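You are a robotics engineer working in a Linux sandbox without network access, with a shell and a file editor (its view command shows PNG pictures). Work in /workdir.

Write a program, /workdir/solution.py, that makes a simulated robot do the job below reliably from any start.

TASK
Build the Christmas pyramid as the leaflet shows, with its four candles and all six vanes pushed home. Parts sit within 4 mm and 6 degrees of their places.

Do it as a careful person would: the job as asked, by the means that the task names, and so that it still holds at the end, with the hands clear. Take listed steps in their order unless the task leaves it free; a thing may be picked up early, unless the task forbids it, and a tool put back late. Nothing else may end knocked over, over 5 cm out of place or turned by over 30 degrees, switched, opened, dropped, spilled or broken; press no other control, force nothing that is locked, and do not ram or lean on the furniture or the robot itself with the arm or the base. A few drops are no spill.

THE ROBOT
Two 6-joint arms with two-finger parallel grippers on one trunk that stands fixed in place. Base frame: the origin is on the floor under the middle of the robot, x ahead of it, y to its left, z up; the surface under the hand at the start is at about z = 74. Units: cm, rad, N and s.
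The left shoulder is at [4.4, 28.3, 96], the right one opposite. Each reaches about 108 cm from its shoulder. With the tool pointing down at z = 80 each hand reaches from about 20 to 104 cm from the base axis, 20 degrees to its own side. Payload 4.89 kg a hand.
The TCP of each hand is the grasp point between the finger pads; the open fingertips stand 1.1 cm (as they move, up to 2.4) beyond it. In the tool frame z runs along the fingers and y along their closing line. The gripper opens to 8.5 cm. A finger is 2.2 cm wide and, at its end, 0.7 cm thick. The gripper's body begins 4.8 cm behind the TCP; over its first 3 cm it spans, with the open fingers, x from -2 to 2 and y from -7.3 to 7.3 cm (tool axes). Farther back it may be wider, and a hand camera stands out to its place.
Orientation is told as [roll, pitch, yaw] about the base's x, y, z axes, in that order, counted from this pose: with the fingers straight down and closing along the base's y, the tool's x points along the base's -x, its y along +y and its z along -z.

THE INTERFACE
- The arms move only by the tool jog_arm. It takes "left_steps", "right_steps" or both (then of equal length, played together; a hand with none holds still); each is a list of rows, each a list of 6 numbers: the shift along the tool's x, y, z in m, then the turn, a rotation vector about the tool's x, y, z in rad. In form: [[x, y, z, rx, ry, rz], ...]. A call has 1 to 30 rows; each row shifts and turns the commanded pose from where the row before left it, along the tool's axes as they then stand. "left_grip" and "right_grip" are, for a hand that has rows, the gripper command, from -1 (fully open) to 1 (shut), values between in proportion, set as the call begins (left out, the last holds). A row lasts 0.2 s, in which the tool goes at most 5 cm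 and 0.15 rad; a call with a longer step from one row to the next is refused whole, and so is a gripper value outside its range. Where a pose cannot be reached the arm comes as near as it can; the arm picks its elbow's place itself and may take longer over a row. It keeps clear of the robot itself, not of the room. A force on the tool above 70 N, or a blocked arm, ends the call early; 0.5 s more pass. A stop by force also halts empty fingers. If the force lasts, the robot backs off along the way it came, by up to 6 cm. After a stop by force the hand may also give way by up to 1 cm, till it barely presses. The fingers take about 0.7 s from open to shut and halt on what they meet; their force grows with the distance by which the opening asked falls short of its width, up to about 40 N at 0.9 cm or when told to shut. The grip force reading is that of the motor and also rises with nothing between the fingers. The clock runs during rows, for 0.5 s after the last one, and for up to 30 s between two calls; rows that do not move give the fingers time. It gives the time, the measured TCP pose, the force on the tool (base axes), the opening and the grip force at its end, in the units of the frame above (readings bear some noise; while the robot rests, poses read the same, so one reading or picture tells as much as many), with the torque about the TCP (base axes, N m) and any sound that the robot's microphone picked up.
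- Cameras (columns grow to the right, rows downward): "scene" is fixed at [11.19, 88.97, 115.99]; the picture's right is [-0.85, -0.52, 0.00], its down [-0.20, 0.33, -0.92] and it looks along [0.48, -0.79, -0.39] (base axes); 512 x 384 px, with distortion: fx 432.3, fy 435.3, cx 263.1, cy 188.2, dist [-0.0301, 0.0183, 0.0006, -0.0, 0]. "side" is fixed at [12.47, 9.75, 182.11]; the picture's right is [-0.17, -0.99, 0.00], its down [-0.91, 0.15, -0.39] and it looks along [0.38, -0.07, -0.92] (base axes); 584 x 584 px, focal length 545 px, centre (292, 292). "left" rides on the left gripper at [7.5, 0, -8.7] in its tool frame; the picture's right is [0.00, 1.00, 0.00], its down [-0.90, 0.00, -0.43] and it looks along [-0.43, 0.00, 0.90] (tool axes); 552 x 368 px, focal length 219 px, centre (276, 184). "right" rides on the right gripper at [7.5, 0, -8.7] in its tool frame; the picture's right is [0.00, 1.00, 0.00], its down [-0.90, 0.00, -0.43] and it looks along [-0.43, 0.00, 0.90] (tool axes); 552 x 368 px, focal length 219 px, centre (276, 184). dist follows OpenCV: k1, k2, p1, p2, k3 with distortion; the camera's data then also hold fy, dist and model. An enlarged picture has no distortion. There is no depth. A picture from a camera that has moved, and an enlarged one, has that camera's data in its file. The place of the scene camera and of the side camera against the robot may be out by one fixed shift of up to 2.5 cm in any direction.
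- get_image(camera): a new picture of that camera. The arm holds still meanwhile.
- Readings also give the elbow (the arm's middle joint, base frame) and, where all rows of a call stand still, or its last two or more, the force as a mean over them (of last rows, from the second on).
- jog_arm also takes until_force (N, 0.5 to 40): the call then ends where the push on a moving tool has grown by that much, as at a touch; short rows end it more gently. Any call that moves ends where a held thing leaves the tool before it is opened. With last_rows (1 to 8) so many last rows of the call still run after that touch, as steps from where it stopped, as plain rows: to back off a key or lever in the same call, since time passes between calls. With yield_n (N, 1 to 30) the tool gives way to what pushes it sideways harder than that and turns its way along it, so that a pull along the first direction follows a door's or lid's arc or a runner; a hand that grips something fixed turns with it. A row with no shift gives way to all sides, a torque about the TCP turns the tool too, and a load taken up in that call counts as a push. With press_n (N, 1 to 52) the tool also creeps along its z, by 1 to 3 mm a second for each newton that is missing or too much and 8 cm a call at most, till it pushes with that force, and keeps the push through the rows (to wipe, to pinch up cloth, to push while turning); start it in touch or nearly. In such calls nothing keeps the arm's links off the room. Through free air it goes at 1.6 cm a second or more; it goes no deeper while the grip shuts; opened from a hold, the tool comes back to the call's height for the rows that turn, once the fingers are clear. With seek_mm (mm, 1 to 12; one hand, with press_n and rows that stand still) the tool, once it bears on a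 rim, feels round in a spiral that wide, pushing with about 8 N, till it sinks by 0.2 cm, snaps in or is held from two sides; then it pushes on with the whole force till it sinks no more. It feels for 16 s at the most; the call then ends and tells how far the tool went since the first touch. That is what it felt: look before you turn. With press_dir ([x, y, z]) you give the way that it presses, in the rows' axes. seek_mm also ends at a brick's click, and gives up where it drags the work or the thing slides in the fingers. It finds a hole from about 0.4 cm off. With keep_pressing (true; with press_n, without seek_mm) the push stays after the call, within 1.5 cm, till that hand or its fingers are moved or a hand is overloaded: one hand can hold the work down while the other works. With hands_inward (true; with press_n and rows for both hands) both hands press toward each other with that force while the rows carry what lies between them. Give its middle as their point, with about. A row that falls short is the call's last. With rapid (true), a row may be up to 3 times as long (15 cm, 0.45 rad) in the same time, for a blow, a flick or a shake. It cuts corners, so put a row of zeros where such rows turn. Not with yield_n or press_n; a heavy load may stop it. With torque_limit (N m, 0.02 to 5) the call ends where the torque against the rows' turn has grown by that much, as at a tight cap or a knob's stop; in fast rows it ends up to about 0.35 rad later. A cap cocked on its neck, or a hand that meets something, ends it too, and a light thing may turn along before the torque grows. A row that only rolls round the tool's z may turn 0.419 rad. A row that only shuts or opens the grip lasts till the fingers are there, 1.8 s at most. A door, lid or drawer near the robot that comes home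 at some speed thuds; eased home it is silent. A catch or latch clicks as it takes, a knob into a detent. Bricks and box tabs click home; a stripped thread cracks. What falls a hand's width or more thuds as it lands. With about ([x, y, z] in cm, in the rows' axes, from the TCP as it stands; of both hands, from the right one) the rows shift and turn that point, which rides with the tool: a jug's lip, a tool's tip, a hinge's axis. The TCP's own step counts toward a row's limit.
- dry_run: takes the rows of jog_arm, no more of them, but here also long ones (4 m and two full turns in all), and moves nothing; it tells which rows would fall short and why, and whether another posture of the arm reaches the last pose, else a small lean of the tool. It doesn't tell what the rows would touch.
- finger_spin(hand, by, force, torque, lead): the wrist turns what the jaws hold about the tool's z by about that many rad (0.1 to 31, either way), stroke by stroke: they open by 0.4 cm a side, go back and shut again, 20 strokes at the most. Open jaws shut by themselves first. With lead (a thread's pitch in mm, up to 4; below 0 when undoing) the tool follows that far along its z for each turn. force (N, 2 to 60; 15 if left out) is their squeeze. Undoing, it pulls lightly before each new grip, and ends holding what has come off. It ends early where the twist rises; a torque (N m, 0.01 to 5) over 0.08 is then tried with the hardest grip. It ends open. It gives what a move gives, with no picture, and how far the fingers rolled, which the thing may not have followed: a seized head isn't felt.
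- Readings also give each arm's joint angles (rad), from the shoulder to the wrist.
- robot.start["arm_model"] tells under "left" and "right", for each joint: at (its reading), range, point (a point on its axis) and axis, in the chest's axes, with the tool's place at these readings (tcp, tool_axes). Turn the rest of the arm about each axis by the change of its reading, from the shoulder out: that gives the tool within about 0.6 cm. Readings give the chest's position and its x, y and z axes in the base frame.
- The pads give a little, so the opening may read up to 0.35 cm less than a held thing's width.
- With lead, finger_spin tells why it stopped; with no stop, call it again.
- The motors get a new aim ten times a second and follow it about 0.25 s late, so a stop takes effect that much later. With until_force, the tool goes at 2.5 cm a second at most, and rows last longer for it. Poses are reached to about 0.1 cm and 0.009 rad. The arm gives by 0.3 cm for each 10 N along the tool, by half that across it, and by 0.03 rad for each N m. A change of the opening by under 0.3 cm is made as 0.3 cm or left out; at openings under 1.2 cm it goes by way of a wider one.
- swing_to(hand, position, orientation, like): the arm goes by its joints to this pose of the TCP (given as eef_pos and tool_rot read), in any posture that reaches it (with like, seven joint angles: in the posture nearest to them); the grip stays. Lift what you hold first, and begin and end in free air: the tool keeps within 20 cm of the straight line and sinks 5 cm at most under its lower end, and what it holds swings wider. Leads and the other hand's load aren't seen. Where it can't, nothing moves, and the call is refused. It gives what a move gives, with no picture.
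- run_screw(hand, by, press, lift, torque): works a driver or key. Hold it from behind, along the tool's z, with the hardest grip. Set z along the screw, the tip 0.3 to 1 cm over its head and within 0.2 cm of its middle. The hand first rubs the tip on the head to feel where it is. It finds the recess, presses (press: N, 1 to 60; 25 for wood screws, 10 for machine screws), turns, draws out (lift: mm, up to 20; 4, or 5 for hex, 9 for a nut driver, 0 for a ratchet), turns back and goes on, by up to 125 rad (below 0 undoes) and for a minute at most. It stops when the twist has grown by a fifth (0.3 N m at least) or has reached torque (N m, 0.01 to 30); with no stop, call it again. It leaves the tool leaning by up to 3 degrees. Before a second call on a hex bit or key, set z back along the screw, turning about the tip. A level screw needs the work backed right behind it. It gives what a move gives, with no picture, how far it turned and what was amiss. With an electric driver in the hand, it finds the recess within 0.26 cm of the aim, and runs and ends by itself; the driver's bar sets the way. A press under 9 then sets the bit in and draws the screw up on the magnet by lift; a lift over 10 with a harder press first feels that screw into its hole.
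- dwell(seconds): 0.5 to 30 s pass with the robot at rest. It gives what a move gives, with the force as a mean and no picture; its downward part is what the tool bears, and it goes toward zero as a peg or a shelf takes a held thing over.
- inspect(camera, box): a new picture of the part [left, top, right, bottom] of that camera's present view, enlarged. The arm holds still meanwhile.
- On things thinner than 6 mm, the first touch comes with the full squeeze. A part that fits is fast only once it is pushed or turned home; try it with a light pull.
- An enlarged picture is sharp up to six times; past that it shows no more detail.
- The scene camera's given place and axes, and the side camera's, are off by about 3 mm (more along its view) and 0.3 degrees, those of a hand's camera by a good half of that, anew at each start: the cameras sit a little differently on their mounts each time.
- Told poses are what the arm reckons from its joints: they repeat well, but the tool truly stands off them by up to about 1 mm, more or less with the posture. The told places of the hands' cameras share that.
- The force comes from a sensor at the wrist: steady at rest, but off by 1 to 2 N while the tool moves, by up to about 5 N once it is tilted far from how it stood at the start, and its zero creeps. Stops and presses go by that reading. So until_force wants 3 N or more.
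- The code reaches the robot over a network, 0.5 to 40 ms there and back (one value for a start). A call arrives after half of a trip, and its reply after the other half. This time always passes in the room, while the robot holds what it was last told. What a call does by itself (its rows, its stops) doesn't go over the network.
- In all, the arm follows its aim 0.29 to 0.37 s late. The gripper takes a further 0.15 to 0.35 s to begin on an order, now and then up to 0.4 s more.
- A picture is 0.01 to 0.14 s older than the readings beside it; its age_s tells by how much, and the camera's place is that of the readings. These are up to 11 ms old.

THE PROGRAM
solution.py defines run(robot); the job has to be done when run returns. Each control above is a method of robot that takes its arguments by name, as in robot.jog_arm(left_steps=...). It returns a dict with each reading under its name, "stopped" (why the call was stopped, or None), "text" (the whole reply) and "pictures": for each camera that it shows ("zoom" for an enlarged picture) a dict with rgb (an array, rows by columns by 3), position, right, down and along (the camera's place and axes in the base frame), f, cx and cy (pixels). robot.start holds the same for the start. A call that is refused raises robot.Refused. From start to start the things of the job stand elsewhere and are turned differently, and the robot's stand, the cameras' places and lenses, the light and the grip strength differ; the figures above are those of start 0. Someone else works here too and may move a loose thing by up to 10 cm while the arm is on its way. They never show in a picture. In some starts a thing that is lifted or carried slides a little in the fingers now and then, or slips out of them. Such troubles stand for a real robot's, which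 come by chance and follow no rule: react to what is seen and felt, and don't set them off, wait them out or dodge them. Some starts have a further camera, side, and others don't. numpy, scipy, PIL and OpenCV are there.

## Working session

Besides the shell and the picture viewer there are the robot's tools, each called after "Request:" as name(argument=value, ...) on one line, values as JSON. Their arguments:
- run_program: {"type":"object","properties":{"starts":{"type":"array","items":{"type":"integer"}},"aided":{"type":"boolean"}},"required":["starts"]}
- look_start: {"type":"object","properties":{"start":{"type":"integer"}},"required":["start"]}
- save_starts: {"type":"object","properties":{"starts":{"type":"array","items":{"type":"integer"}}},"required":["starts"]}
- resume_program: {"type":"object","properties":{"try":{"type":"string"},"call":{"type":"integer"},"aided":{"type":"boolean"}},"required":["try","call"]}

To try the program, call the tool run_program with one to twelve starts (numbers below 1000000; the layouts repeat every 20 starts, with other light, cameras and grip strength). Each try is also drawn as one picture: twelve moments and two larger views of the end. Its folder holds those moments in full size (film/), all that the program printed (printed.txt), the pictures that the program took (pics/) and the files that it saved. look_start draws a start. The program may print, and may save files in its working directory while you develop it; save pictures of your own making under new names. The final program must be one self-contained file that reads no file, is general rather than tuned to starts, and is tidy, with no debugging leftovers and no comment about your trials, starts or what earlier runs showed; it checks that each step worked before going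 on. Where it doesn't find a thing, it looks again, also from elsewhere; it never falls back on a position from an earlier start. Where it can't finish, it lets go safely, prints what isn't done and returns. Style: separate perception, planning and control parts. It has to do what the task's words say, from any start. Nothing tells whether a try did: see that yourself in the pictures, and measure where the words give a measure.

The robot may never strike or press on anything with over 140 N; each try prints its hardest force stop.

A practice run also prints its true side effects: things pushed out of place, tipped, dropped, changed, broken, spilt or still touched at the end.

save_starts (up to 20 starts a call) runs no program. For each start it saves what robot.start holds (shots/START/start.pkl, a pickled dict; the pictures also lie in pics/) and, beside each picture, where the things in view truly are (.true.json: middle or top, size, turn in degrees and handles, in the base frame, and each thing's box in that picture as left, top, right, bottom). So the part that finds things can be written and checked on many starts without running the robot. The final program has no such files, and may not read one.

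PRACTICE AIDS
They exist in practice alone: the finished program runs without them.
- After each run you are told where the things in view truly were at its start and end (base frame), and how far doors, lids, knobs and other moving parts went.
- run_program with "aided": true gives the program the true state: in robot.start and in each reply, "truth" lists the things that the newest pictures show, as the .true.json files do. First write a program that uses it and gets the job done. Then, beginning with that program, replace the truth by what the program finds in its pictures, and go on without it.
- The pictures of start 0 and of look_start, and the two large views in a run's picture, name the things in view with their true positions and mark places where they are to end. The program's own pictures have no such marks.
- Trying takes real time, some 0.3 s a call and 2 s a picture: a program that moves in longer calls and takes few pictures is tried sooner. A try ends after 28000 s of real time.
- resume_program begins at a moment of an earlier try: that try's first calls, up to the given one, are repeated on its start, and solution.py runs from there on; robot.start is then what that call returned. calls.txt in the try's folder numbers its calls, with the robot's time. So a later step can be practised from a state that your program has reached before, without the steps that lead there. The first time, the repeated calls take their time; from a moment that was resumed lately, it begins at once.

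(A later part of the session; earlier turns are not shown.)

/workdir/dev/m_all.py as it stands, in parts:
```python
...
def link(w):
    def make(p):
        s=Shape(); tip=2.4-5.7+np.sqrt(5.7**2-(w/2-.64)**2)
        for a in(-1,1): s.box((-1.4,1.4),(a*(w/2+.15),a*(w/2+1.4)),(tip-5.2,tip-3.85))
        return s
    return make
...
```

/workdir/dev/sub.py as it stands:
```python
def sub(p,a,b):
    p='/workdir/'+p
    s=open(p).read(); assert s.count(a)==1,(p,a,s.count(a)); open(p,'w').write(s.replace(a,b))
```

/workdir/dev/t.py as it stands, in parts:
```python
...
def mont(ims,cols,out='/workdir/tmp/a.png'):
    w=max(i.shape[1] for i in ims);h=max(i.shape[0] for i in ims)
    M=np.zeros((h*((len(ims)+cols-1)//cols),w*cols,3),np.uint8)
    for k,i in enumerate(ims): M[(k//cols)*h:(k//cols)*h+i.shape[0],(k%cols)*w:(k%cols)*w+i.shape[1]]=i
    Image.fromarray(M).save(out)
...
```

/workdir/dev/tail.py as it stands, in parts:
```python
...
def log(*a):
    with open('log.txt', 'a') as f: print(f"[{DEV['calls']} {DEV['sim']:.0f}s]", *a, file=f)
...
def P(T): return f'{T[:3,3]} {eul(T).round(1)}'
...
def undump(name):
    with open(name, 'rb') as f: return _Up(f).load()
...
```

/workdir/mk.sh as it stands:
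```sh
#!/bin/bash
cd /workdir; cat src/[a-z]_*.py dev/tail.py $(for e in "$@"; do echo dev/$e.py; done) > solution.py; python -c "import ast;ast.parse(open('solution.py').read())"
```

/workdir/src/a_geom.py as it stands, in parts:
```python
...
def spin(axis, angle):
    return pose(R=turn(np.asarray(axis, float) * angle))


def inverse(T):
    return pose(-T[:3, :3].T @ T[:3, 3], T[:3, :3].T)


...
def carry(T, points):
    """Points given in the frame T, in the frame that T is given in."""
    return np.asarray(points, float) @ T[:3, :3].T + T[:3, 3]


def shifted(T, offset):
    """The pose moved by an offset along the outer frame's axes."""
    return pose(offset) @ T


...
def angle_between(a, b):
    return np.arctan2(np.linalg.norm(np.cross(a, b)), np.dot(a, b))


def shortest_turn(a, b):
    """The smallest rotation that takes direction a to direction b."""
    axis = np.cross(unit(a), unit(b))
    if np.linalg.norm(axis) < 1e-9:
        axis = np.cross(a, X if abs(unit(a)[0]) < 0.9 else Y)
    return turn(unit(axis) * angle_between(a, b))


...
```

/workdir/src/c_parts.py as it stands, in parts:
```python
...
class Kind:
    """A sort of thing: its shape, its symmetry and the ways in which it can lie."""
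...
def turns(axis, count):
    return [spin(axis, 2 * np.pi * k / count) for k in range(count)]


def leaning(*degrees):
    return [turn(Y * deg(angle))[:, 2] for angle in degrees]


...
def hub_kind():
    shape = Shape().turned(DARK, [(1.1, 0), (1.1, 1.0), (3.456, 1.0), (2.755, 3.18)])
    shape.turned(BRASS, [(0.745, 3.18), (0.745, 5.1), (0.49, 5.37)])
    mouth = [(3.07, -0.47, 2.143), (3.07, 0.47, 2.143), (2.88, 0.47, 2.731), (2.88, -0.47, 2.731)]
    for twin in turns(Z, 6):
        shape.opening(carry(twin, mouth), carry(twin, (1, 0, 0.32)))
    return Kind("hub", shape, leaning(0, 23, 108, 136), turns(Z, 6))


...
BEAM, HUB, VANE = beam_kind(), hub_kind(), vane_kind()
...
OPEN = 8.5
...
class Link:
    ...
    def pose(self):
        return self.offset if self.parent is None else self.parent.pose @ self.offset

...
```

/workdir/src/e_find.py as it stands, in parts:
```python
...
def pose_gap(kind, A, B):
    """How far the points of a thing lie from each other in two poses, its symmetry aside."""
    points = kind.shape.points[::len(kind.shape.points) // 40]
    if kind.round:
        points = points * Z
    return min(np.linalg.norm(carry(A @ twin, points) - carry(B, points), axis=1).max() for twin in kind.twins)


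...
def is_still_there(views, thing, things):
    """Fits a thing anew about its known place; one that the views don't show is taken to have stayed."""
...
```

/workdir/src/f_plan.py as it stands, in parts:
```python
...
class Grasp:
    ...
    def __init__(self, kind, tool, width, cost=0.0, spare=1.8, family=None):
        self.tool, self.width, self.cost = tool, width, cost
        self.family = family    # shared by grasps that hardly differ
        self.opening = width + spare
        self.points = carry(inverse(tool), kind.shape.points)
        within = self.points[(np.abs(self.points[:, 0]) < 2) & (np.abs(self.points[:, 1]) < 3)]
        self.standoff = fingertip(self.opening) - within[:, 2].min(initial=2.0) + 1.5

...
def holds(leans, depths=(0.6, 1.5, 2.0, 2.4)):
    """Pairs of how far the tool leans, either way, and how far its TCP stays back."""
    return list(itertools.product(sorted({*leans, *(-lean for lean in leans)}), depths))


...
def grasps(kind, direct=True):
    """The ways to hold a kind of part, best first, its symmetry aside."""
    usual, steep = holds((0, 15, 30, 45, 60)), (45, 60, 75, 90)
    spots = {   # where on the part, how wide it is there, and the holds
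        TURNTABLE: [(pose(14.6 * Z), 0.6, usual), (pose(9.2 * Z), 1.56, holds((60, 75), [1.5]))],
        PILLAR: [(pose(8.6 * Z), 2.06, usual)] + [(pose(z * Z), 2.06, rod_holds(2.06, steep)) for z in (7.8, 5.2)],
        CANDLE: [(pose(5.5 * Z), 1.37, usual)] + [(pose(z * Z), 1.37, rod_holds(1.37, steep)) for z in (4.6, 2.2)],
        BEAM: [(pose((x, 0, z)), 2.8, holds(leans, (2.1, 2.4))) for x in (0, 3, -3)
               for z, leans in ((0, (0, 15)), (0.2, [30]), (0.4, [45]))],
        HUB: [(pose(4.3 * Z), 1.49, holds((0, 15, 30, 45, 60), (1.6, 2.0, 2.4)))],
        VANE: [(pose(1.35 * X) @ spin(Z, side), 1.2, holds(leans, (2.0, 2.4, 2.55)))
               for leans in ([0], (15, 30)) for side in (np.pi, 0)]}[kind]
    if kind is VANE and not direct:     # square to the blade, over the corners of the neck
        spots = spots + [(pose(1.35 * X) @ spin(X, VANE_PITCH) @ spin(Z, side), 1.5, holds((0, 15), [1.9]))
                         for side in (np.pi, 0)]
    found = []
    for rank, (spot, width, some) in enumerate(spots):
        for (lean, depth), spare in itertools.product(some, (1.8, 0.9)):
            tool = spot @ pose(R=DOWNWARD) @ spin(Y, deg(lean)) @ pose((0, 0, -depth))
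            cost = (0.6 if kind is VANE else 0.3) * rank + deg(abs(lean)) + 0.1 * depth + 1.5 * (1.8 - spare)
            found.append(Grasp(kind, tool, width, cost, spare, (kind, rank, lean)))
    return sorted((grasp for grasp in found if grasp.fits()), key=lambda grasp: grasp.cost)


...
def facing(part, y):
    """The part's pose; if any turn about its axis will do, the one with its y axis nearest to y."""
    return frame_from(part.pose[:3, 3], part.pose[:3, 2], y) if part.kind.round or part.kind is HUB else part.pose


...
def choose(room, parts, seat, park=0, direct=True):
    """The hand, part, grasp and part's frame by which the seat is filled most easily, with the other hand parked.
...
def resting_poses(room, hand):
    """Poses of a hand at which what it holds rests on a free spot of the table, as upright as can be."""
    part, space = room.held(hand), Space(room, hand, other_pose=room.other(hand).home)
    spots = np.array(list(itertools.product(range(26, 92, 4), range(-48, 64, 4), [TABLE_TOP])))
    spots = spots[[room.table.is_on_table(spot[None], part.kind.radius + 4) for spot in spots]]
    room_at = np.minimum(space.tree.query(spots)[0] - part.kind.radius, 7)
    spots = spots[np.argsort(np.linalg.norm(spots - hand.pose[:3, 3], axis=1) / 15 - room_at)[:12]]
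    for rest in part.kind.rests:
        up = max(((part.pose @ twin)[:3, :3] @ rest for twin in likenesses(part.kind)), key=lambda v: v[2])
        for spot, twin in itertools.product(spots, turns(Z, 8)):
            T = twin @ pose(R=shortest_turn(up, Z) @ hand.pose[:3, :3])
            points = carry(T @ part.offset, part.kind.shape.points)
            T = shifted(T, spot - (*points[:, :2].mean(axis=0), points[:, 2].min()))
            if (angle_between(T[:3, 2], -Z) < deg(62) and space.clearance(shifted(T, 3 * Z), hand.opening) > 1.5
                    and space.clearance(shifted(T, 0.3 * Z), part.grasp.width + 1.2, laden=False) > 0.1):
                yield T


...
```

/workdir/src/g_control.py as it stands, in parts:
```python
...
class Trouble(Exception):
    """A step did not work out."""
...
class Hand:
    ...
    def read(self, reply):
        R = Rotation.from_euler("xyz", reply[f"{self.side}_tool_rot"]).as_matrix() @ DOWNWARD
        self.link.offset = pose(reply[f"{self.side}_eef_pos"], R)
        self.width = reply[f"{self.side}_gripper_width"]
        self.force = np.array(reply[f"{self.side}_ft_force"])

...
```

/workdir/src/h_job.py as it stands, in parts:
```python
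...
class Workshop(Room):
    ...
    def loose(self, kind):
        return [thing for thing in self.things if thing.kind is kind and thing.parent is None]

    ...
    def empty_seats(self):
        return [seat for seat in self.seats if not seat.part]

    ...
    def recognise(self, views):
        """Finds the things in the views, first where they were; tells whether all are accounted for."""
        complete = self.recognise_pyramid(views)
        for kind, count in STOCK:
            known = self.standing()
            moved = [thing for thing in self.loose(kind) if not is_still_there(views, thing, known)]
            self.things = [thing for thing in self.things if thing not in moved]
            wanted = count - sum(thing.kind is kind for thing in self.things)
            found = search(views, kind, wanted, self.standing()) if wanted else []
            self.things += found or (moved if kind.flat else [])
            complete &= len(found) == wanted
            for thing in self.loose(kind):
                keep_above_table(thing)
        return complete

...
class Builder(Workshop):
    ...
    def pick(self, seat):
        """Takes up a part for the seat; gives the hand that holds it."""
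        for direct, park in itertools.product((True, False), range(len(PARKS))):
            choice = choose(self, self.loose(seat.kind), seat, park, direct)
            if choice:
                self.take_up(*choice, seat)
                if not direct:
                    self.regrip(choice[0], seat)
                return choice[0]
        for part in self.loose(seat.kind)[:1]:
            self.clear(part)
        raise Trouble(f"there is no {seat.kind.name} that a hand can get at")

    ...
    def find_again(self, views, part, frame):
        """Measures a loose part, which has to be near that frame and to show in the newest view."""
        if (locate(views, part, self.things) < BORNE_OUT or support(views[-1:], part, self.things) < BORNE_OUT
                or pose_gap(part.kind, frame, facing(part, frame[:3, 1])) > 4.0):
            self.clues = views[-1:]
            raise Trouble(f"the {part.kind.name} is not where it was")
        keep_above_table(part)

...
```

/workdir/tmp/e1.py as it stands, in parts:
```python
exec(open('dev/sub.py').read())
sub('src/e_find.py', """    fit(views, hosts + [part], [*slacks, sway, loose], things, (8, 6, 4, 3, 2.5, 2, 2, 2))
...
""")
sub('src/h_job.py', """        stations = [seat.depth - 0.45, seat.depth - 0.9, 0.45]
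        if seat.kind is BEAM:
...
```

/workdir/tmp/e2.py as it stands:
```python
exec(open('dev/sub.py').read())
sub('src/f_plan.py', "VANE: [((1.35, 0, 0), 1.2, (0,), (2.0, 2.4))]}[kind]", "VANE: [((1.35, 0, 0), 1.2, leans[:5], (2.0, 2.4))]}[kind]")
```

```bash
cd /workdir && python - <<'E'
exec(open('dev/sub.py').read())
sub('src/h_job.py','''        """Takes up a part for the seat; gives the hand that holds it."""
''','''        """Takes up a part for the seat; gives the hand that holds it."""
        if any(part.is_sunk for part in self.loose(seat.kind)):
            raise Trouble(f"the {seat.kind.name} is jammed in the table, and may spring out at a touch")
''')
sub('src/h_job.py','''                or pose_gap(part.kind, frame, facing(part, frame[:3, 1])) > 4.0):''','''                or pose_gap(part.kind, frame, facing(part, frame[:3, 1])) > 4.0 or part.is_sunk):''')
sub('src/h_job.py','''if not is_still_there(views, thing, known)]''','''if thing.is_sunk or not is_still_there(views, thing, known)]''')
E
awk 'length>120' src/*; echo "RESUME='/workdir/runs/040_start373/ck_0294.pkl'" > dev/exp.py; ./mk.sh full exp; diff -r bak/src_040 src
```

```text
diff -r bak/src_040/c_parts.py src/c_parts.py
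220a221,225
>     @property
>     def is_sunk(self):
>         """Whether this is the hub, stuck so deep in the table that only its upper half shows."""
>         return self.kind is HUB and self.middle[2] < TABLE_TOP + 1.3
> 
222,223c227,228
<         """Which points lie in or behind the thing, as seen from eye."""
<         back = inverse(self.pose)
---
>         """Which points lie in or behind the thing, as seen from eye, or else under the table with it."""
>         back, buried = inverse(self.pose), self.is_sunk and points[:, 2] < TABLE_TOP
229c234
<         return hidden
---
>         return hidden | buried
diff -r bak/src_040/e_find.py src/e_find.py
63,64c63,65
<     """From 0 to 1, how well the pictures bear out that the thing is there."""
<     return edge_support(views, thing, things) * min(1.0, colour_support(views, thing, things) / 0.6)
---
>     """From 0 to 1, how well the pictures bear out that the thing is there; half a thing counts for less."""
>     edges = edge_support(views, thing, things) * (0.72 if thing.is_sunk else 1)
>     return edges * min(1.0, colour_support(views, thing, things) / 0.6)
127,128c128,129
<     def candidates(self, kind, count):
<         """The likeliest poses of a thing of that kind, best first."""
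---
>     def candidates(self, kind, count, floors=None):
>         """The likeliest poses of a thing of that kind, best first; floors are heights of its lowest point."""
132c133
<             for yaw, floor in itertools.product(yaws(kind, up), kind.floors):
---
>             for yaw, floor in itertools.product(yaws(kind, up), floors or kind.floors):
134c135
<                 score = self._scores(carry(T, points), paints, weights)
---
>                 score = self._scores(carry(T, points), paints, weights * (carry(T, points)[:, 2] > -0.4))
206c207,208
<             if np.mean(cKDTree(other.points).query(points)[0] < 0.6) > (0.3 if other.kind is thing.kind else 0.7):
---
>             shared = np.mean(cKDTree(other.points).query(points)[0] < 0.6)
>             if shared > (0.15 if thing.is_sunk else 0.3 if other.kind is thing.kind else 0.7):
265c267,269
<         try_places(Evidence(views, things + found).candidates(kind, 5 * (count - len(found)) + 3))
---
>         evidence = Evidence(views, things + found)
>         sunk = evidence.candidates(HUB, 5, [-2.3]) if kind is HUB else []
>         try_places(evidence.candidates(kind, 5 * (count - len(found)) + 3) + sunk)
320c324,325
<     thing.place(shifted(thing.pose, max(0.0, TABLE_TOP - thing.points[:, 2].min()) * Z))
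---
>     if not thing.is_sunk:
>         thing.place(shifted(thing.pose, max(0.0, TABLE_TOP - thing.points[:, 2].min()) * Z))
diff -r bak/src_040/h_job.py src/h_job.py
103c103
<             moved = [thing for thing in self.loose(kind) if not is_still_there(views, thing, known)]
---
>             moved = [thing for thing in self.loose(kind) if thing.is_sunk or not is_still_there(views, thing, known)]
173a174,175
>         if any(part.is_sunk for part in self.loose(seat.kind)):
>             raise Trouble(f"the {seat.kind.name} is jammed in the table, and may spring out at a touch")
206c208
<                 or pose_gap(part.kind, frame, facing(part, frame[:3, 1])) > 4.0):
---
>                 or pose_gap(part.kind, frame, facing(part, frame[:3, 1])) > 4.0 or part.is_sunk):
```

Request:
resume_program(try="040_start373", call=294)

```text
start 373: the program ran to its end; ended at 1020 s after 242 calls; force stops 0; side effects: none; picture: runs/045_start373/film.png
truly, at the start (base frame, cm): pyramid base middle [68.9, 6.5, 75.7], turned -174.0 degrees; pyramid turntable middle [71.7, 43.3, 83.0], turned 176.0 degrees; turned pillar middle [73.4, 32.7, 81.3], turned 176.0 degrees; turned pillar middle [73.0, 26.2, 81.3], turned 176.0 degrees; thin candle middle [61.3, 45.5, 78.3], turned 176.0 degrees; thin candle middle [60.9, 39.3, 78.3], turned 176.0 degrees; thin candle middle [60.4, 33.2, 78.3], turned 176.0 degrees; thin candle middle [60.0, 27.0, 78.3], turned 176.0 degrees; cross beam middle [51.6, 32.3, 74.6], turned -82.0 degrees; rotor hub middle [51.3, -30.6, 76.7], turned -96.0 degrees; rotor vane middle [59.5, -14.0, 78.0], turned 90.0 degrees; rotor vane middle [66.7, -14.0, 78.0], turned 90.0 degrees; rotor vane middle [73.9, -14.0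, 78.0], turned 90.0 degrees; rotor vane middle [59.5, -26.0, 78.0], turned -90.0 degrees; rotor vane middle [66.7, -26.0, 78.0], turned -90.0 degrees; rotor vane middle [73.9, -26.0, 78.0], turned -90.0 degrees
truly, at the end (base frame, cm): pyramid base middle [69.0, 6.4, 75.7], turned -174.0 degrees; pyramid turntable middle [69.0, 6.4, 84.2], turned 144.0 degrees; turned pillar middle [76.4, 7.2, 82.5], turned 149.0 degrees; turned pillar middle [61.5, 5.6, 82.5], turned 105.0 degrees; thin candle middle [74.2, 13.8, 79.5], turned 70.0 degrees; thin candle middle [75.7, 0.3, 79.5], turned -113.0 degrees; thin candle middle [62.3, 12.5, 79.5], turned 62.0 degrees; thin candle middle [63.8, -1.0, 79.5], turned 134.0 degrees; cross beam middle [69.0, 6.4, 88.1], turned 6.0 degrees; rotor hub middle [49.7, -50.2, 74.5], turned -150.0 degrees; rotor vane middle [59.5, -14.0, 78.0], turned 90.0 degrees; rotor vane middle [66.7, -14.0, 78.0], turned 90.0 degrees; rotor vane middle [73.9, -14.0, 78.0], turned 90.0 degrees; rotor vane middle [59.5, -26.0, 78.0], turned -90.0 degrees; rotor vane middle [66.7, -26.0, 78.0], turned -90.0 degrees; rotor vane middle [73.9, -26.0, 78.0], turned -90.0 degrees
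Setback: the hub is not where it was.
Setback: there is no hub that a hand can get at.
Setback: the hub is jammed in the table, and may spring out at a touch.
Setback: the hub is jammed in the table, and may spring out at a touch.
Setback: the hub is jammed in the table, and may spring out at a touch.
Setback: the hub is jammed in the table, and may spring out at a touch.
Setback: the hub is jammed in the table, and may spring out at a touch.
Setback: the hub is jammed in the table, and may spring out at a touch.
Setback: the hub is jammed in the table, and may spring out at a touch.
Setback: the hub is jammed in the table, and may spring out at a touch.
Setback: the hub is jammed in the table, and may spring out at a touch.
Setback: the hub is jammed in the table, and may spring out at a touch.
Not done: still to go in: hub, vane, vane, vane, vane, vane, vane.
```

```bash
cd /workdir && python - <<'E'
exec(open('dev/sub.py').read())
sub('src/f_plan.py','''                         for side in (np.pi, 0)]
    found = []''','''                         for side in (np.pi, 0)]
    if kind is HUB and not direct:      # across its rim, so as to stand it up again
        spots = spots + [(pose(1.5 * Z), 6.9, holds((50, 60, 75), [0.9]))]
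    found = []''')
sub('src/f_plan.py','''        self.opening = width + spare
''','''        self.opening = min(width + spare, OPEN)
''')
E
cat > tmp/hub5.py <<'E'
exec(open('/workdir/dev/t.py').read())
b,_=undump('runs/043_start373/ck_0398.pkl')
hub=b.loose(HUB)[0]; print(hub.middle, np.degrees(angle_between(hub.pose[:3,2],Z)), hub.pose[:3,2])
print([(g.family[1:],round(g.cost,2),g.opening) for g in grasps(HUB,False) if g.width>3])
seat=b.empty_seats()[0]
for park in range(3):
    r=choose(b,[hub],seat,park,False); print(r and (r[0].side,r[2].family[1:],P(r[3]@r[2].tool)))
# generic: random places and headings
rng=np.random.default_rng(0)
for up in HUB.rests[2:]:
  res=[]
  for k in range(24):
    while True:
        p=np.array([rng.uniform(28,85),rng.uniform(-42,45),74])
        T=spin(Z,rng.uniform(0,6.3))@pose(R=shortest_turn(up,Z))@pose(-HUB.middle)
        T=shifted(T,p-Z*carry(T,HUB.shape.points)[:,2].min()); hub.offset=T
        if cKDTree(np.vstack([t.points for t in b.things if t is not hub])).query(hub.points)[0].min()>1: break
    r=choose(b,[hub],seat,0,False)
    if not r: res.append('-'); continue
    hand,_,g,fr=r
    old=hand.link.offset; hand.link.offset=shifted(fr@g.tool,5*Z); hub.parent,hub.offset,hub.grasp=hand.link,inverse(g.tool),g; hand.width=6.9
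    T=next(resting_poses(b,hand),None)
    res.append(f"{g.family[2]}>{None if T is None else round(np.degrees(angle_between((T@hub.offset)[:3,2],Z)))}")
    hand.link.offset=old; hub.parent=None; hand.width=8.5
  print(res)
E
python tmp/hub5.py
```

```text
[ 57.023 -33.063  76.804] 107.15775481254333 [-0.091  0.951 -0.295]
[((1, -50), np.float64(1.26), 8.5), ((1, 50), np.float64(1.26), 8.5), ((1, -60), np.float64(1.44), 8.5), ((1, 60), np.float64(1.44), 8.5), ((1, -75), np.float64(1.7), 8.5), ((1, 75), np.float64(1.7), 8.5), ((1, -50), np.float64(2.61), 7.800000000000001), ((1, 50), np.float64(2.61), 7.800000000000001), ((1, -60), np.float64(2.79), 7.800000000000001), ((1, 60), np.float64(2.79), 7.800000000000001), ((1, -75), np.float64(3.05), 7.800000000000001), ((1, 75), np.float64(3.05), 7.800000000000001)]
('right', (1, 75), '[ 56.657 -33.789  77.804] [146.6  29.9  86.9]')
('right', (1, 75), '[ 56.657 -33.789  77.804] [146.6  29.9  86.9]')
('right', (1, 75), '[ 56.657 -33.789  77.804] [146.6  29.9  86.9]')
['-', '75>23', '-75>108', '-75>108', '75>23', '-75>108', '-75>108', '-75>108', '-75>108', '75>23', '-75>108', '-75>108', '75>23', '-75>108', '75>23', '-', '-75>108', '-60>0', '-60>0', '-75>108', '-', '75>23', '75>23', '-75>108']
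['-75>108', '-', '-', '-', '-', '-75>108', '-', '-75>108', '-75>108', '-', '-75>108', '-75>None', '-', '-', '-', '-75>108', '-75>108', '-', '-75>108', '-75>108', '-', '-', '-', '-']
```

View /workdir/runs/043_start373/o0401_fit_hub.jpg

```text
The path /workdir/runs/043_start373/o0401_fit_hub.jpg does not exist. Please provide a valid path.
```

```bash
cd /workdir && python - <<'E'
exec(open('dev/sub.py').read())
sub('src/f_plan.py','''[(pose(1.5 * Z), 6.9, holds((50, 60, 75), [0.9]))]''','''[(pose(1.3 * Z), 6.9, holds((75, 90), [0.5]))]''')
sub('src/c_parts.py','''    return Kind("hub", shape, leaning(0, 23, 108, 136), turns(Z, 6))''','''    return Kind("hub", shape, leaning(0, 23, 48, 108, 136), turns(Z, 6))    # from 48 degrees it rights itself''')
E
python tmp/hub5.py
echo "RESUME='/workdir/runs/043_start373/ck_0398.pkl'" > dev/exp.py; ./mk.sh full exp
```

```text
[ 57.023 -33.063  76.804] 107.15775481254333 [-0.091  0.951 -0.295]
[((1, -75), np.float64(1.66), 8.5), ((1, 75), np.float64(1.66), 8.5), ((1, -90), np.float64(1.92), 8.5), ((1, 90), np.float64(1.92), 8.5), ((1, -75), np.float64(3.01), 7.800000000000001), ((1, 75), np.float64(3.01), 7.800000000000001), ((1, -90), np.float64(3.27), 7.800000000000001), ((1, 90), np.float64(3.27), 7.800000000000001)]
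('right', (1, 90), '[ 57.007 -34.251  77.674] [165.   17.2  95.5]')
('right', (1, 90), '[ 57.007 -34.251  77.674] [165.   17.2  95.5]')
('right', (1, 90), '[ 57.007 -34.251  77.674] [165.   17.2  95.5]')
['75>23', '45>0', '-45>0', '-30>0', '45>0', '-45>0', '-45>0', '-45>0', '60>0', '60>0', '-45>0', '-30>0', '45>0', '-45>0', '45>0', '-45>0', '-45>0', '-45>0', '45>0', '60>0', '-30>0', '60>0', '60>0', '45>0']
['-90>48', '-90>48', '-90>48', '90>48', '90>None', '90>48', '-90>48', '90>48', '-90>48', '-90>48', '-90>48', '-90>48', '90>None', '90>48', '90>48', '60>0', '-90>48', '-90>48', '-90>48', '90>48', '-90>48', '-90>48', '90>48', '-45>0']
['-90>48', '-90>None', '90>48', '-90>48', '-90>48', '-90>48', '-', '-90>48', '-90>48', '-90>48', '90>48', '-90>48', '-90>48', '-', '-90>48', '-90>48', '90>48', '-90>48', '90>48', '90>48', '-90>48', '-90>48', '-90>48', '-90>48']
```

Request:
resume_program(try="043_start373", call=398)

```text
start 373: the program ran to its end; ended at 1522 s after 366 calls; force stops 1, the hardest at 1169 N; side effects: none; picture: runs/046_start373/film.png
truly, at the start (base frame, cm): pyramid base middle [68.9, 6.5, 75.7], turned -174.0 degrees; pyramid turntable middle [71.7, 43.3, 83.0], turned 176.0 degrees; turned pillar middle [73.4, 32.7, 81.3], turned 176.0 degrees; turned pillar middle [73.0, 26.2, 81.3], turned 176.0 degrees; thin candle middle [61.3, 45.5, 78.3], turned 176.0 degrees; thin candle middle [60.9, 39.3, 78.3], turned 176.0 degrees; thin candle middle [60.4, 33.2, 78.3], turned 176.0 degrees; thin candle middle [60.0, 27.0, 78.3], turned 176.0 degrees; cross beam middle [51.6, 32.3, 74.6], turned -82.0 degrees; rotor hub middle [51.3, -30.6, 76.7], turned -96.0 degrees; rotor vane middle [59.5, -14.0, 78.0],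 turned 90.0 degrees; rotor vane middle [66.7, -14.0, 78.0], turned 90.0 degrees; rotor vane middle [73.9, -14.0, 78.0], turned 90.0 degrees; rotor vane middle [59.5, -26.0, 78.0], turned -90.0 degrees; rotor vane middle [66.7, -26.0, 78.0], turned -90.0 degrees; rotor vane middle [73.9, -26.0, 78.0], turned -90.0 degrees
truly, at the end (base frame, cm): pyramid base middle [69.0, 6.4, 75.7], turned -174.0 degrees; pyramid turntable middle [69.0, 6.4, 84.2], turned 144.0 degrees; turned pillar middle [76.4, 7.2, 82.5], turned 149.0 degrees; turned pillar middle [61.5, 5.6, 82.5], turned 105.0 degrees; thin candle middle [74.2, 13.8, 79.5], turned 70.0 degrees; thin candle middle [75.7, 0.3, 79.5], turned -113.0 degrees; thin candle middle [62.3, 12.5, 79.5], turned 62.0 degrees; thin candle middle [63.8, -1.0, 79.5], turned 134.0 degrees; cross beam middle [69.0, 6.4, 88.1], turned 6.0 degrees; rotor hub middle [80.1, -50.2, 73.4], turned -160.0 degrees; rotor vane middle [59.5, -14.0, 78.0], turned 90.0 degrees; rotor vane middle [66.7, -14.0, 78.0], turned 90.0 degrees; rotor vane middle [73.9, -14.0, 78.0], turned 90.0 degrees; rotor vane middle [59.8, -26.0, 78.1], turned -87.0 degrees; rotor vane middle [66.7, -26.0, 78.0], turned -90.0 degrees; rotor vane middle [73.9, -26.0, 78.0], turned -90.0 degrees
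Setback: the hub needs another grip.
Setback: there is no hub that a hand can get at.
Setback: there is no hub that a hand can get at.
Setback: there is no hub that a hand can get at.
Setback: there is no hub that a hand can get at.
Setback: there is no hub that a hand can get at.
Setback: there is no hub that a hand can get at.
Setback: there is no hub that a hand can get at.
Setback: there is no hub that a hand can get at.
Setback: there is no hub that a hand can get at.
Setback: there is no hub that a hand can get at.
Setback: there is no hub that a hand can get at.
Not done: still to go in: hub, vane, vane, vane, vane, vane, vane.
```

```bash
cd /workdir && python - <<'E'
import re
for l in open('runs/046_start373/log.txt').read().split('\n')[:24]:
    if ' stock ' in l: print(l[:32], re.findall(r'hub:\[[^\]]*\]/[\d.]+',l))
    else: print(l[:260])
E
ls runs/046_start373 | grep -v '^k0\|survey' | head -40; ls runs/046_start373/film; sed -n '408,450p' runs/046_start373/calls.txt | tr '\n' ';'
```

```text
[410 746s] stock 8 complete base ['hub:[ 56.9 -33.1  76.8]/0.53']
[413 756s]   closer vane [ 73.3 -14.3  78.3] 1
[416 761s]   closer hub [ 56.9 -33.1  76.8] 1
[416 761s] stock 10 complete bas ['hub:[ 57.  -33.1  76.8]/0.53']
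[416 761s] CHOOSE (0, False) 8.5 hub right [ 57.  -33.1  76.8] grasp [0.5 0.  1.3] [  0. -90.   0.] cpu 0.6
[418 770s]   fit hub 1 0.82 [-0.09  0.08  0.1 ] [-0.   0.1 -7.7]
[420 772s]   fit hub 2 0.67 [-0.05 -0.03 -0.02] [ 0.6 -0.4 -0.1]
[425 784s] LAY DOWN
[430 799s] TROUBLE the hub needs another grip  
[442 810s] stock 8 INCOMPLETE ba []
[445 823s]   closer vane [ 73.3 -14.3  78.2] 1
[445 823s] stock 9 INCOMPLETE ba []
[457 841s] stock 17 INCOMPLETE b []
[469 866s] stock 25 complete bas ['hub:[91.4 -7.8 76.6]/0.46']
[472 888s]   closer hub [91.4 -7.8 76.6] 1
[472 888s] stock 26 INCOMPLETE b []
[472 888s] TROUBLE there is no hub that a hand can get at  
[484 914s] stock 8 complete base ['hub:[91.8 -7.9 76.4]/0.53']
[487 927s]   closer vane [ 73.4 -14.3  78.2] 1
[490 934s]   closer hub [91.8 -7.9 76.4] 1
[490 934s] stock 10 complete bas ['hub:[91.9 -8.1 76.5]/0.36']
[493 946s]   closer hub [91.9 -8.1 76.5] 1
[493 946s]   fit hub 1 0.45 [-0.14 -0.38  0.92] [-29.5  14.3   2.6]
[493 946s] TROUBLE there is no hub that a hand can get at  
calls.txt
ck_0416.pkl
ck_0472.pkl
ck_0490.pkl
ck_0535.pkl
ck_0568.pkl
ck_0601.pkl
ck_0622.pkl
ck_0664.pkl
ck_0706.pkl
ck_0721.pkl
ck_0739.pkl
ck_0760.pkl
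f0420.pkl
f0493.pkl
f0604.pkl
f0625.pkl
f0724.pkl
f0742.pkl
f0763.pkl
film
film.png
log.txt
o0420_fit_hub.jpg
o0493_fit_hub.jpg
o0604_fit_hub.jpg
o0625_fit_hub.jpg
o0724_fit_hub.jpg
o0742_fit_hub.jpg
o0763_fit_hub.jpg
pics
printed.txt
solution.py
00_695s.png
01_732s.png
02_820s.png
03_866s.png
04_911s.png
05_1028s.png
06_1088s.png
07_1210s.png
08_1275s.png
09_1344s.png
10_1495s.png
11_1522s.png
408 745.8 s jog_arm;409 745.9 s inspect;410 745.9 s inspect;411 752.8 s jog_arm;412 752.8 s inspect;413 755.6 s jog_arm;414 758.2 s jog_arm;415 758.2 s inspect;416 760.6 s jog_arm;417 770.3 s jog_arm;418 770.4 s inspect;419 772.2 s jog_arm;420 772.2 s inspect;421 774.1 s jog_arm;422 777.9 s jog_arm;423 779.0 s dwell;424 781.2 s jog_arm;425 784.0 s jog_arm;426 789.2 s jog_arm;427 793.2 s jog_arm;428 794.7 s jog_arm;429 796.0 s jog_arm;430 798.8 s jog_arm;431 801.1 s jog_arm;432 801.2 s inspect;433 801.2 s inspect;434 805.2 s jog_arm;435 805.2 s inspect;436 805.3 s inspect;437 807.6 s jog_arm;438 807.7 s inspect;439 807.7 s inspect;440 810.1 s jog_arm;441 810.1 s inspect;442 810.2 s inspect;443 820.0 s jog_arm;444 820.0 s inspect;445 822.8 s jog_arm;446 832.2 s jog_arm;447 832.2 s inspect;448 832.3 s inspect;449 834.5 s jog_arm;450 834.5 s inspect;
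```

```bash
cd /workdir && cat > tmp/v.py <<'E'
exec(open('/workdir/dev/t.py').read())
views,things=undump('runs/046_start373/k0442.pkl')
mont([v.rgb for v in views],4)
b,_=undump('runs/043_start373/ck_0398.pkl')
print(b.table.inland.shape, [ (y,round(float(b.table.inland[int((y+72)/.5),int((70-12)/.5)]),1)) for y in range(-60,-30,3)])
E
python tmp/v.py; ls runs/046_start373/pics | tail -5
```

```text
(300, 186) [(-60, 0.0), (-57, 0.0), (-54, 0.0), (-51, 1.4), (-48, 4.3), (-45, 7.2), (-42, 10.0), (-39, 12.9), (-36, 15.8), (-33, 18.6)]
821_zoom.png
824_zoom.json
824_zoom.png
827_zoom.json
827_zoom.png
```

View /workdir/tmp/a.png

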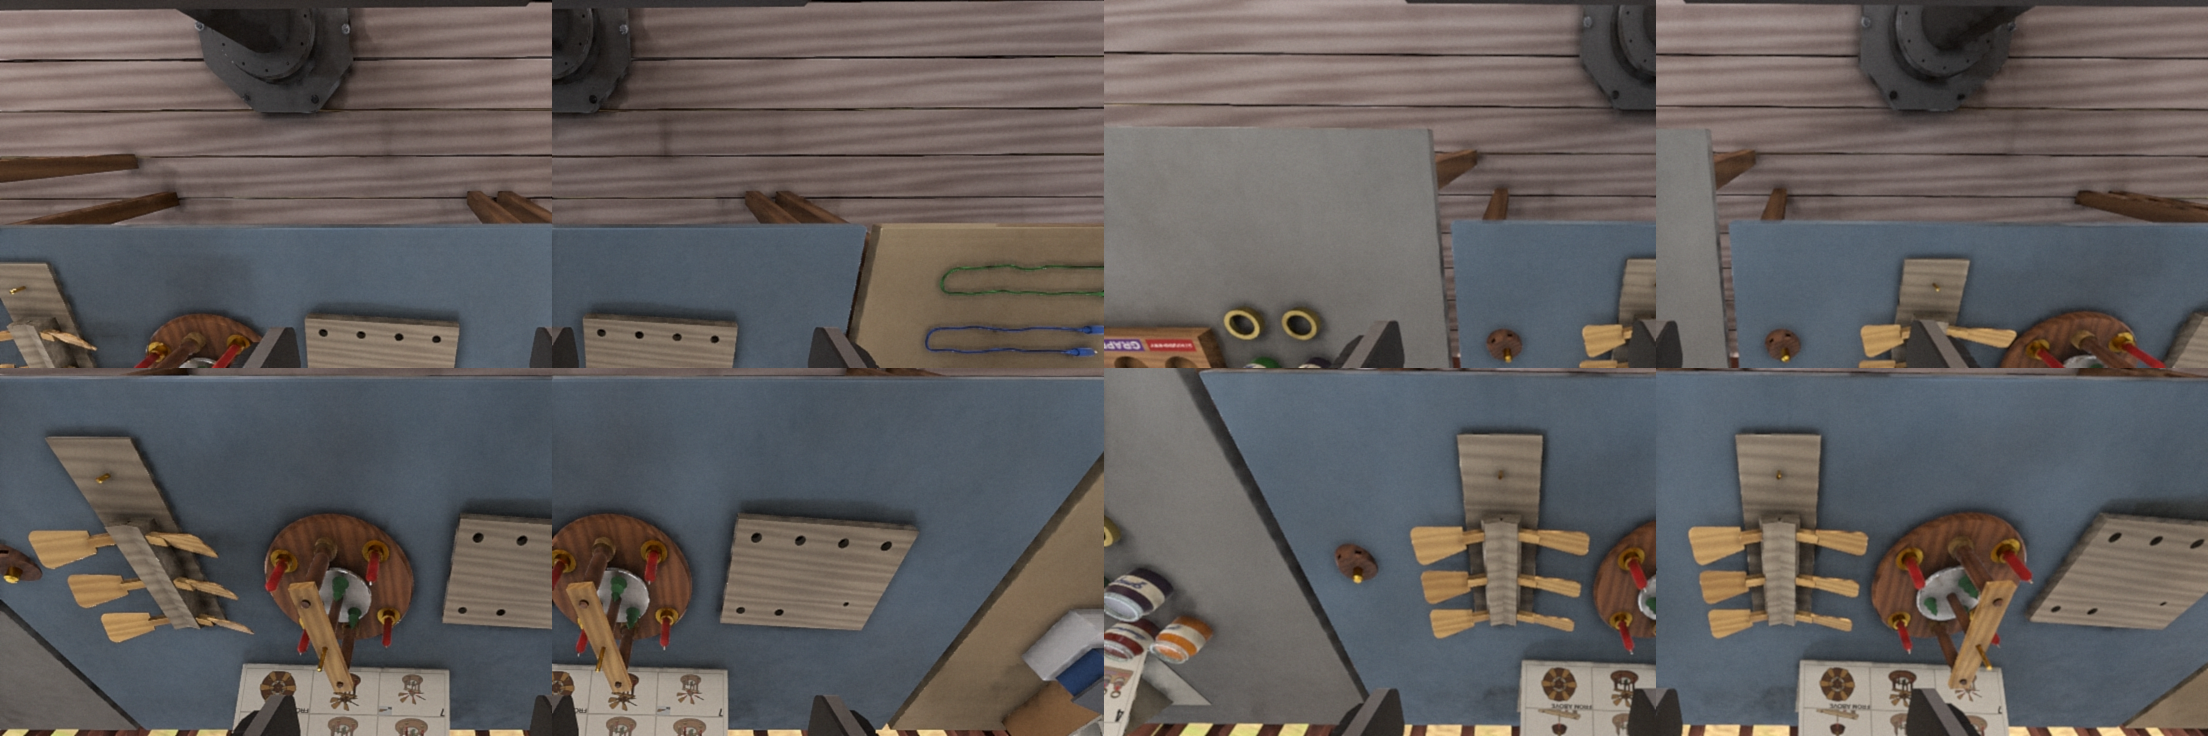

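```bash
cd /workdir && cat > dev/exp.py <<'E'
@guarded
def run(robot):
    def tell(tag):
        r = robot.get_image(camera='right')
        t = [x for x in r['truth'] if 'hub' in x['name']]
        print(tag, r.get('time'), [{k: v for k, v in x.items() if k not in ('box', 'name', 'size')} for x in t], r.get('right_eef_pos'), r.get('right_ft_force'), r.get('right_gripper_width'))
    tell('held')
    robot.jog_arm(right_steps=[[0] * 6], right_grip=-0.9); tell('open')
    for k in range(4):
        robot.dwell(seconds=1); tell('wait')
    for k in range(4):
        robot.jog_arm(right_steps=[[0, 0, -.005, 0, 0, 0]] * 3); tell('back')
    for k in range(3):
        robot.dwell(seconds=3); tell('wait')
E
./mk.sh exp
```

```text
(no output)
```

Request:
resume_program(try="046_start373", call=428, aided=true)

```text
start 373: the program ran to its end; ended at 818 s after 25 calls; force stops 0; side effects: none; picture: runs/047_start373/film.png
truly, at the start (base frame, cm): pyramid base middle [68.9, 6.5, 75.7], turned -174.0 degrees; pyramid turntable middle [71.7, 43.3, 83.0], turned 176.0 degrees; turned pillar middle [73.4, 32.7, 81.3], turned 176.0 degrees; turned pillar middle [73.0, 26.2, 81.3], turned 176.0 degrees; thin candle middle [61.3, 45.5, 78.3], turned 176.0 degrees; thin candle middle [60.9, 39.3, 78.3], turned 176.0 degrees; thin candle middle [60.4, 33.2, 78.3], turned 176.0 degrees; thin candle middle [60.0, 27.0, 78.3], turned 176.0 degrees; cross beam middle [51.6, 32.3, 74.6], turned -82.0 degrees; rotor hub middle [51.3, -30.6, 76.7], turned -96.0 degrees; rotor vane middle [59.5, -14.0, 78.0], turned 90.0 degrees; rotor vane middle [66.7, -14.0, 78.0], turned 90.0 degrees; rotor vane middle [73.9, -14.0, 78.0], turned 90.0 degrees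; rotor vane middle [59.5, -26.0, 78.0], turned -90.0 degrees; rotor vane middle [66.7, -26.0, 78.0], turned -90.0 degrees; rotor vane middle [73.9, -26.0, 78.0], turned -90.0 degrees
truly, at the end (base frame, cm): pyramid base middle [69.0, 6.4, 75.7], turned -174.0 degrees; pyramid turntable middle [69.0, 6.4, 84.2], turned 144.0 degrees; turned pillar middle [76.4, 7.2, 82.5], turned 149.0 degrees; turned pillar middle [61.5, 5.6, 82.5], turned 105.0 degrees; thin candle middle [74.2, 13.8, 79.5], turned 70.0 degrees; thin candle middle [75.7, 0.3, 79.5], turned -113.0 degrees; thin candle middle [62.3, 12.5, 79.5], turned 62.0 degrees; thin candle middle [63.8, -1.0, 79.5], turned 134.0 degrees; cross beam middle [69.0, 6.4, 88.1], turned 6.0 degrees; rotor hub middle [63.0, -46.0, 76.7], turned -8.0 degrees; rotor vane middle [59.5, -14.0, 78.0], turned 90.0 degrees; rotor vane middle [66.7, -14.0, 78.0], turned 90.0 degrees; rotor vane middle [73.9, -14.0, 78.0], turned 90.0 degrees; rotor vane middle [59.8, -26.0, 78.1], turned -87.0 degrees; rotor vane middle [66.7, -26.0, 78.0], turned -90.0 degrees; rotor vane middle [73.9, -26.0, 78.0], turned -90.0 degrees
held None [{'centre': [62.0, -43.7, 78.0], 'yaw': -3.0, 'tilt': 41, 'foot_top_z': [73.2, 82.8]}] None None None
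open None [{'centre': [62.3, -46.5, 75.3], 'yaw': -5.0, 'tilt': 0, 'foot_top_z': [72.6, 78.0]}] None None None
wait None [{'centre': [63.8, -46.2, 74.3], 'yaw': -8.0, 'tilt': 27, 'foot_top_z': [69.8, 78.7]}] None None None
wait None [{'centre': [64.8, -45.6, 75.5], 'yaw': -8.0, 'tilt': 21, 'foot_top_z': [71.3, 79.8]}] None None None
wait None [{'centre': [64.0, -45.7, 76.9], 'yaw': -9.0, 'tilt': 22, 'foot_top_z': [72.7, 81.1]}] None None None
wait None [{'centre': [64.0, -45.7, 76.9], 'yaw': -9.0, 'tilt': 22, 'foot_top_z': [72.7, 81.1]}] None None None
back None [{'centre': [63.0, -46.0, 76.7], 'yaw': -8.0, 'tilt': 0, 'foot_top_z': [74.0, 79.4]}] None None None
back None [{'centre': [63.0, -46.0, 76.7], 'yaw': -8.0, 'tilt': 0, 'foot_top_z': [74.0, 79.4]}] None None None
back None [{'centre': [63.0, -46.0, 76.7], 'yaw': -8.0, 'tilt': 0, 'foot_top_z': [74.0, 79.4]}] None None None
back None [{'centre': [63.0, -46.0, 76.7], 'yaw': -8.0, 'tilt': 0, 'foot_top_z': [74.0, 79.4]}] None None None
wait None [{'centre': [63.0, -46.0, 76.7], 'yaw': -8.0, 'tilt': 0, 'foot_top_z': [74.0, 79.4]}] None None None
wait None [{'centre': [63.0, -46.0, 76.7], 'yaw': -8.0, 'tilt': 0, 'foot_top_z': [74.0, 79.4]}] None None None
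wait None [{'centre': [63.0, -46.0, 76.7], 'yaw': -8.0, 'tilt': 0, 'foot_top_z': [74.0, 79.4]}] None None None
```

```bash
cd /workdir && python - <<'E'
exec(open('dev/sub.py').read())
sub('src/f_plan.py','''[(pose(1.3 * Z), 6.9, holds((75, 90), [0.5]))]''','''[(pose(1.3 * Z), 6.9, [(88, 0.5)])]''')
sub('src/c_parts.py','''leaning(0, 23, 48, 108, 136), turns(Z, 6))    # from 48 degrees it rights itself''','''leaning(0, 27, 108, 136), turns(Z, 6))''')
E
sed -i 's/for up in HUB.rests\[2:\]/for up in HUB.rests[-2:]/' tmp/hub5.py; python tmp/hub5.py
```

```text
[ 57.023 -33.063  76.804] 107.15775481254333 [-0.091  0.951 -0.295]
[((1, 88), np.float64(1.89), 8.5), ((1, 88), np.float64(3.24), 7.800000000000001)]
('right', (1, 88), '[ 57.006 -34.234  77.668] [164.8  19.1  94.9]')
('right', (1, 88), '[ 57.006 -34.234  77.668] [164.8  19.1  94.9]')
('right', (1, 88), '[ 57.006 -34.234  77.668] [164.8  19.1  94.9]')
['-', '88>27', '88>27', '-60>0', '88>27', '88>27', '88>27', '88>27', '88>108', '88>108', '88>27', '88>27', '88>27', '88>108', '88>27', '-', '88>27', '88>108', '88>108', '88>108', '88>27', '88>108', '88>27', '88>27']
['88>108', '-', '88>108', '-', '-', '88>27', '88>27', '88>108', '-', '88>108', '88>27', '88>27', '88>None', '88>108', '88>None', '88>27', '88>108', '-', '88>27', '88>27', '-', '-', '-', '88>108']
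```

```bash
cd /workdir && python - <<'E'
exec(open('dev/sub.py').read())
sub('src/f_plan.py','''[(88, 0.5)]''','''[(82, 0.5)]''')
sub('src/c_parts.py','''leaning(0, 27, 108, 136)''','''leaning(0, 23, 108, 136)''')
E
python tmp/hub5.py | tail -2;  sed -i 's/\[(82, 0.5)\]/[(86, 0.5)]/; s/(angle_between(T\[:3, 2\], -Z) < deg(62)/(angle_between(T[:3, 2], -Z) < deg(66)/' src/f_plan.py; python tmp/hub5.py | tail -2
```

```text
['-', '82>23', '82>23', '-60>0', '82>23', '82>23', '82>23', '82>23', '82>23', '82>23', '82>23', '82>23', '82>23', '-60>0', '82>23', '-', '82>23', '-60>0', '82>23', '82>23', '-', '-', '82>23', '82>23']
['-', '-', '82>23', '-', '-', '82>23', '-', '82>23', '-', '-', '82>23', '82>None', '-', '-', '-', '82>23', '82>23', '-', '82>23', '82>23', '-', '-', '-', '-']
['-', '86>23', '86>23', '-60>0', '86>23', '86>23', '86>23', '86>23', '86>23', '86>23', '86>23', '86>23', '86>23', '86>23', '86>23', '-', '86>23', '86>23', '86>23', '86>23', '86>23', '86>108', '86>23', '86>23']
['-', '-', '86>23', '-', '-', '86>23', '86>23', '86>23', '-', '-', '86>23', '86>None', '86>None', '-', '86>None', '86>23', '86>23', '-', '86>23', '86>23', '-', '-', '-', '-']
```

```bash
cd /workdir && sed -i 's/\[(86, 0.5)\]/[(82, 0.5)]/; s/(angle_between(T\[:3, 2\], -Z) < deg(66)/(angle_between(T[:3, 2], -Z) < deg(62)/' src/f_plan.py; diff bak/src_040/f_plan.py src/f_plan.py; echo "RESUME='/workdir/runs/043_start373/ck_0398.pkl'" > dev/exp.py; ./mk.sh full exp
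```

```text
254c254
<         self.opening = width + spare
---
>         self.opening = min(width + spare, OPEN)
291a292,293
>     if kind is HUB and not direct:      # across its rim, so as to stand it up again
>         spots = spots + [(pose(1.3 * Z), 6.9, [(82, 0.5)])]
```

Request:
resume_program(try="043_start373", call=398)

```text
start 373: the program ran to its end; ended at 1199 s after 231 calls; force stops 0; side effects: none; picture: runs/048_start373/film.png
truly, at the start (base frame, cm): pyramid base middle [68.9, 6.5, 75.7], turned -174.0 degrees; pyramid turntable middle [71.7, 43.3, 83.0], turned 176.0 degrees; turned pillar middle [73.4, 32.7, 81.3], turned 176.0 degrees; turned pillar middle [73.0, 26.2, 81.3], turned 176.0 degrees; thin candle middle [61.3, 45.5, 78.3], turned 176.0 degrees; thin candle middle [60.9, 39.3, 78.3], turned 176.0 degrees; thin candle middle [60.4, 33.2, 78.3], turned 176.0 degrees; thin candle middle [60.0, 27.0, 78.3], turned 176.0 degrees; cross beam middle [51.6, 32.3, 74.6], turned -82.0 degrees; rotor hub middle [51.3, -30.6, 76.7], turned -96.0 degrees; rotor vane middle [59.5, -14.0, 78.0], turned 90.0 degrees; rotor vane middle [66.7, -14.0, 78.0], turned 90.0 degrees; rotor vane middle [73.9, -14.0, 78.0], turned 90.0 degrees; rotor vane middle [59.5, -26.0, 78.0], turned -90.0 degrees; rotor vane middle [66.7, -26.0, 78.0], turned -90.0 degrees; rotor vane middle [73.9, -26.0, 78.0], turned -90.0 degrees
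truly, at the end (base frame, cm): pyramid base middle [69.0, 6.4, 75.7], turned -174.0 degrees; pyramid turntable middle [69.0, 6.4, 84.2], turned 144.0 degrees; turned pillar middle [76.4, 7.2, 82.5], turned 149.0 degrees; turned pillar middle [61.5, 5.6, 82.5], turned 105.0 degrees; thin candle middle [74.2, 13.8, 79.5], turned 70.0 degrees; thin candle middle [75.7, 0.3, 79.5], turned -113.0 degrees; thin candle middle [62.3, 12.5, 79.5], turned 62.0 degrees; thin candle middle [63.8, -1.0, 79.5], turned 134.0 degrees; cross beam middle [69.0, 6.4, 88.1], turned 6.0 degrees; rotor hub middle [62.8, -46.1, 74.2], turned -8.0 degrees; rotor vane middle [59.5, -14.0, 78.0], turned 90.0 degrees; rotor vane middle [66.7, -14.0, 78.0], turned 90.0 degrees; rotor vane middle [73.9, -14.0, 78.0], turned 90.0 degrees; rotor vane middle [59.8, -26.0, 78.1], turned -87.0 degrees; rotor vane middle [66.7, -26.0, 78.0], turned -90.0 degrees; rotor vane middle [73.9, -26.0, 78.0], turned -90.0 degrees
Setback: the hub needs another grip.
Setback: the hub is jammed in the table, and may spring out at a touch.
Setback: the hub is jammed in the table, and may spring out at a touch.
Setback: the hub is jammed in the table, and may spring out at a touch.
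Setback: the hub is jammed in the table, and may spring out at a touch.
Setback: the hub is jammed in the table, and may spring out at a touch.
Setback: the hub is jammed in the table, and may spring out at a touch.
Setback: the hub is jammed in the table, and may spring out at a touch.
Setback: the hub is jammed in the table, and may spring out at a touch.
Setback: the hub is jammed in the table, and may spring out at a touch.
Setback: the hub is jammed in the table, and may spring out at a touch.
Setback: the hub is jammed in the table, and may spring out at a touch.
Not done: still to go in: hub, vane, vane, vane, vane, vane, vane.
```

```bash
cd /workdir && python - <<'E'
import re
for l in open('runs/048_start373/log.txt').read().split('\n')[:16]:
    if ' stock ' in l: print(l[:32], re.findall(r'hub:\[[^\]]*\]/[\d.]+',l))
    else: print(l[:260])
E
sed -n '416,434p' runs/048_start373/calls.txt | tr '\n' ';'; ls runs | tail -4; diff -rq bak/src_040 src
```

```text
[410 746s] stock 8 complete base ['hub:[ 56.9 -33.1  76.8]/0.59']
[413 756s]   closer vane [ 73.3 -14.3  78.3] 1
[416 760s]   closer hub [ 56.9 -33.1  76.8] 1
[416 760s] stock 10 complete bas ['hub:[ 57.  -33.1  76.8]/0.52']
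[416 760s] CHOOSE (0, False) 8.5 hub right [ 57.  -33.1  76.8] grasp [0.495 0.    1.37 ] [180. -82. 180.] cpu 0.5
[418 770s]   fit hub 1 0.85 [-0.09  0.06  0.07] [ 0.1 -0.2 -7.9]
[420 772s]   fit hub 2 0.74 [-0.04 -0.04 -0.03] [ 0.3 -0.6  0.2]
[425 784s] LAY DOWN
[430 798s] TROUBLE the hub needs another grip  
[442 810s] stock 8 complete base ['hub:[ 62.4 -43.9  74.3]/0.55']
[445 822s]   closer vane [ 73.3 -14.2  78.2] 1
[448 827s]   closer hub [ 62.4 -43.9  74.3] 1
[448 827s] stock 10 complete bas ['hub:[ 62.7 -44.   74. ]/0.55']
[448 827s] TROUBLE the hub is jammed in the table, and may spring out at a touch  
[460 843s] stock 8 complete base ['hub:[ 62.5 -44.1  74.2]/0.58']
[463 856s]   closer vane [ 73.2 -14.3  78.3] 1
416 760.5 s jog_arm;417 770.1 s jog_arm;418 770.1 s inspect;419 771.9 s jog_arm;420 771.9 s inspect;421 773.8 s jog_arm;422 777.6 s jog_arm;423 778.7 s dwell;424 780.9 s jog_arm;425 783.7 s jog_arm;426 788.8 s jog_arm;427 792.2 s jog_arm;428 793.7 s jog_arm;429 795.1 s jog_arm;430 797.8 s jog_arm;431 800.2 s jog_arm;432 800.2 s inspect;433 800.2 s inspect;434 804.6 s jog_arm;045_start373
046_start373
047_start373
048_start373
Files bak/src_040/c_parts.py and src/c_parts.py differ
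Files bak/src_040/e_find.py and src/e_find.py differ
Files bak/src_040/f_plan.py and src/f_plan.py differ
Files bak/src_040/h_job.py and src/h_job.py differ
```

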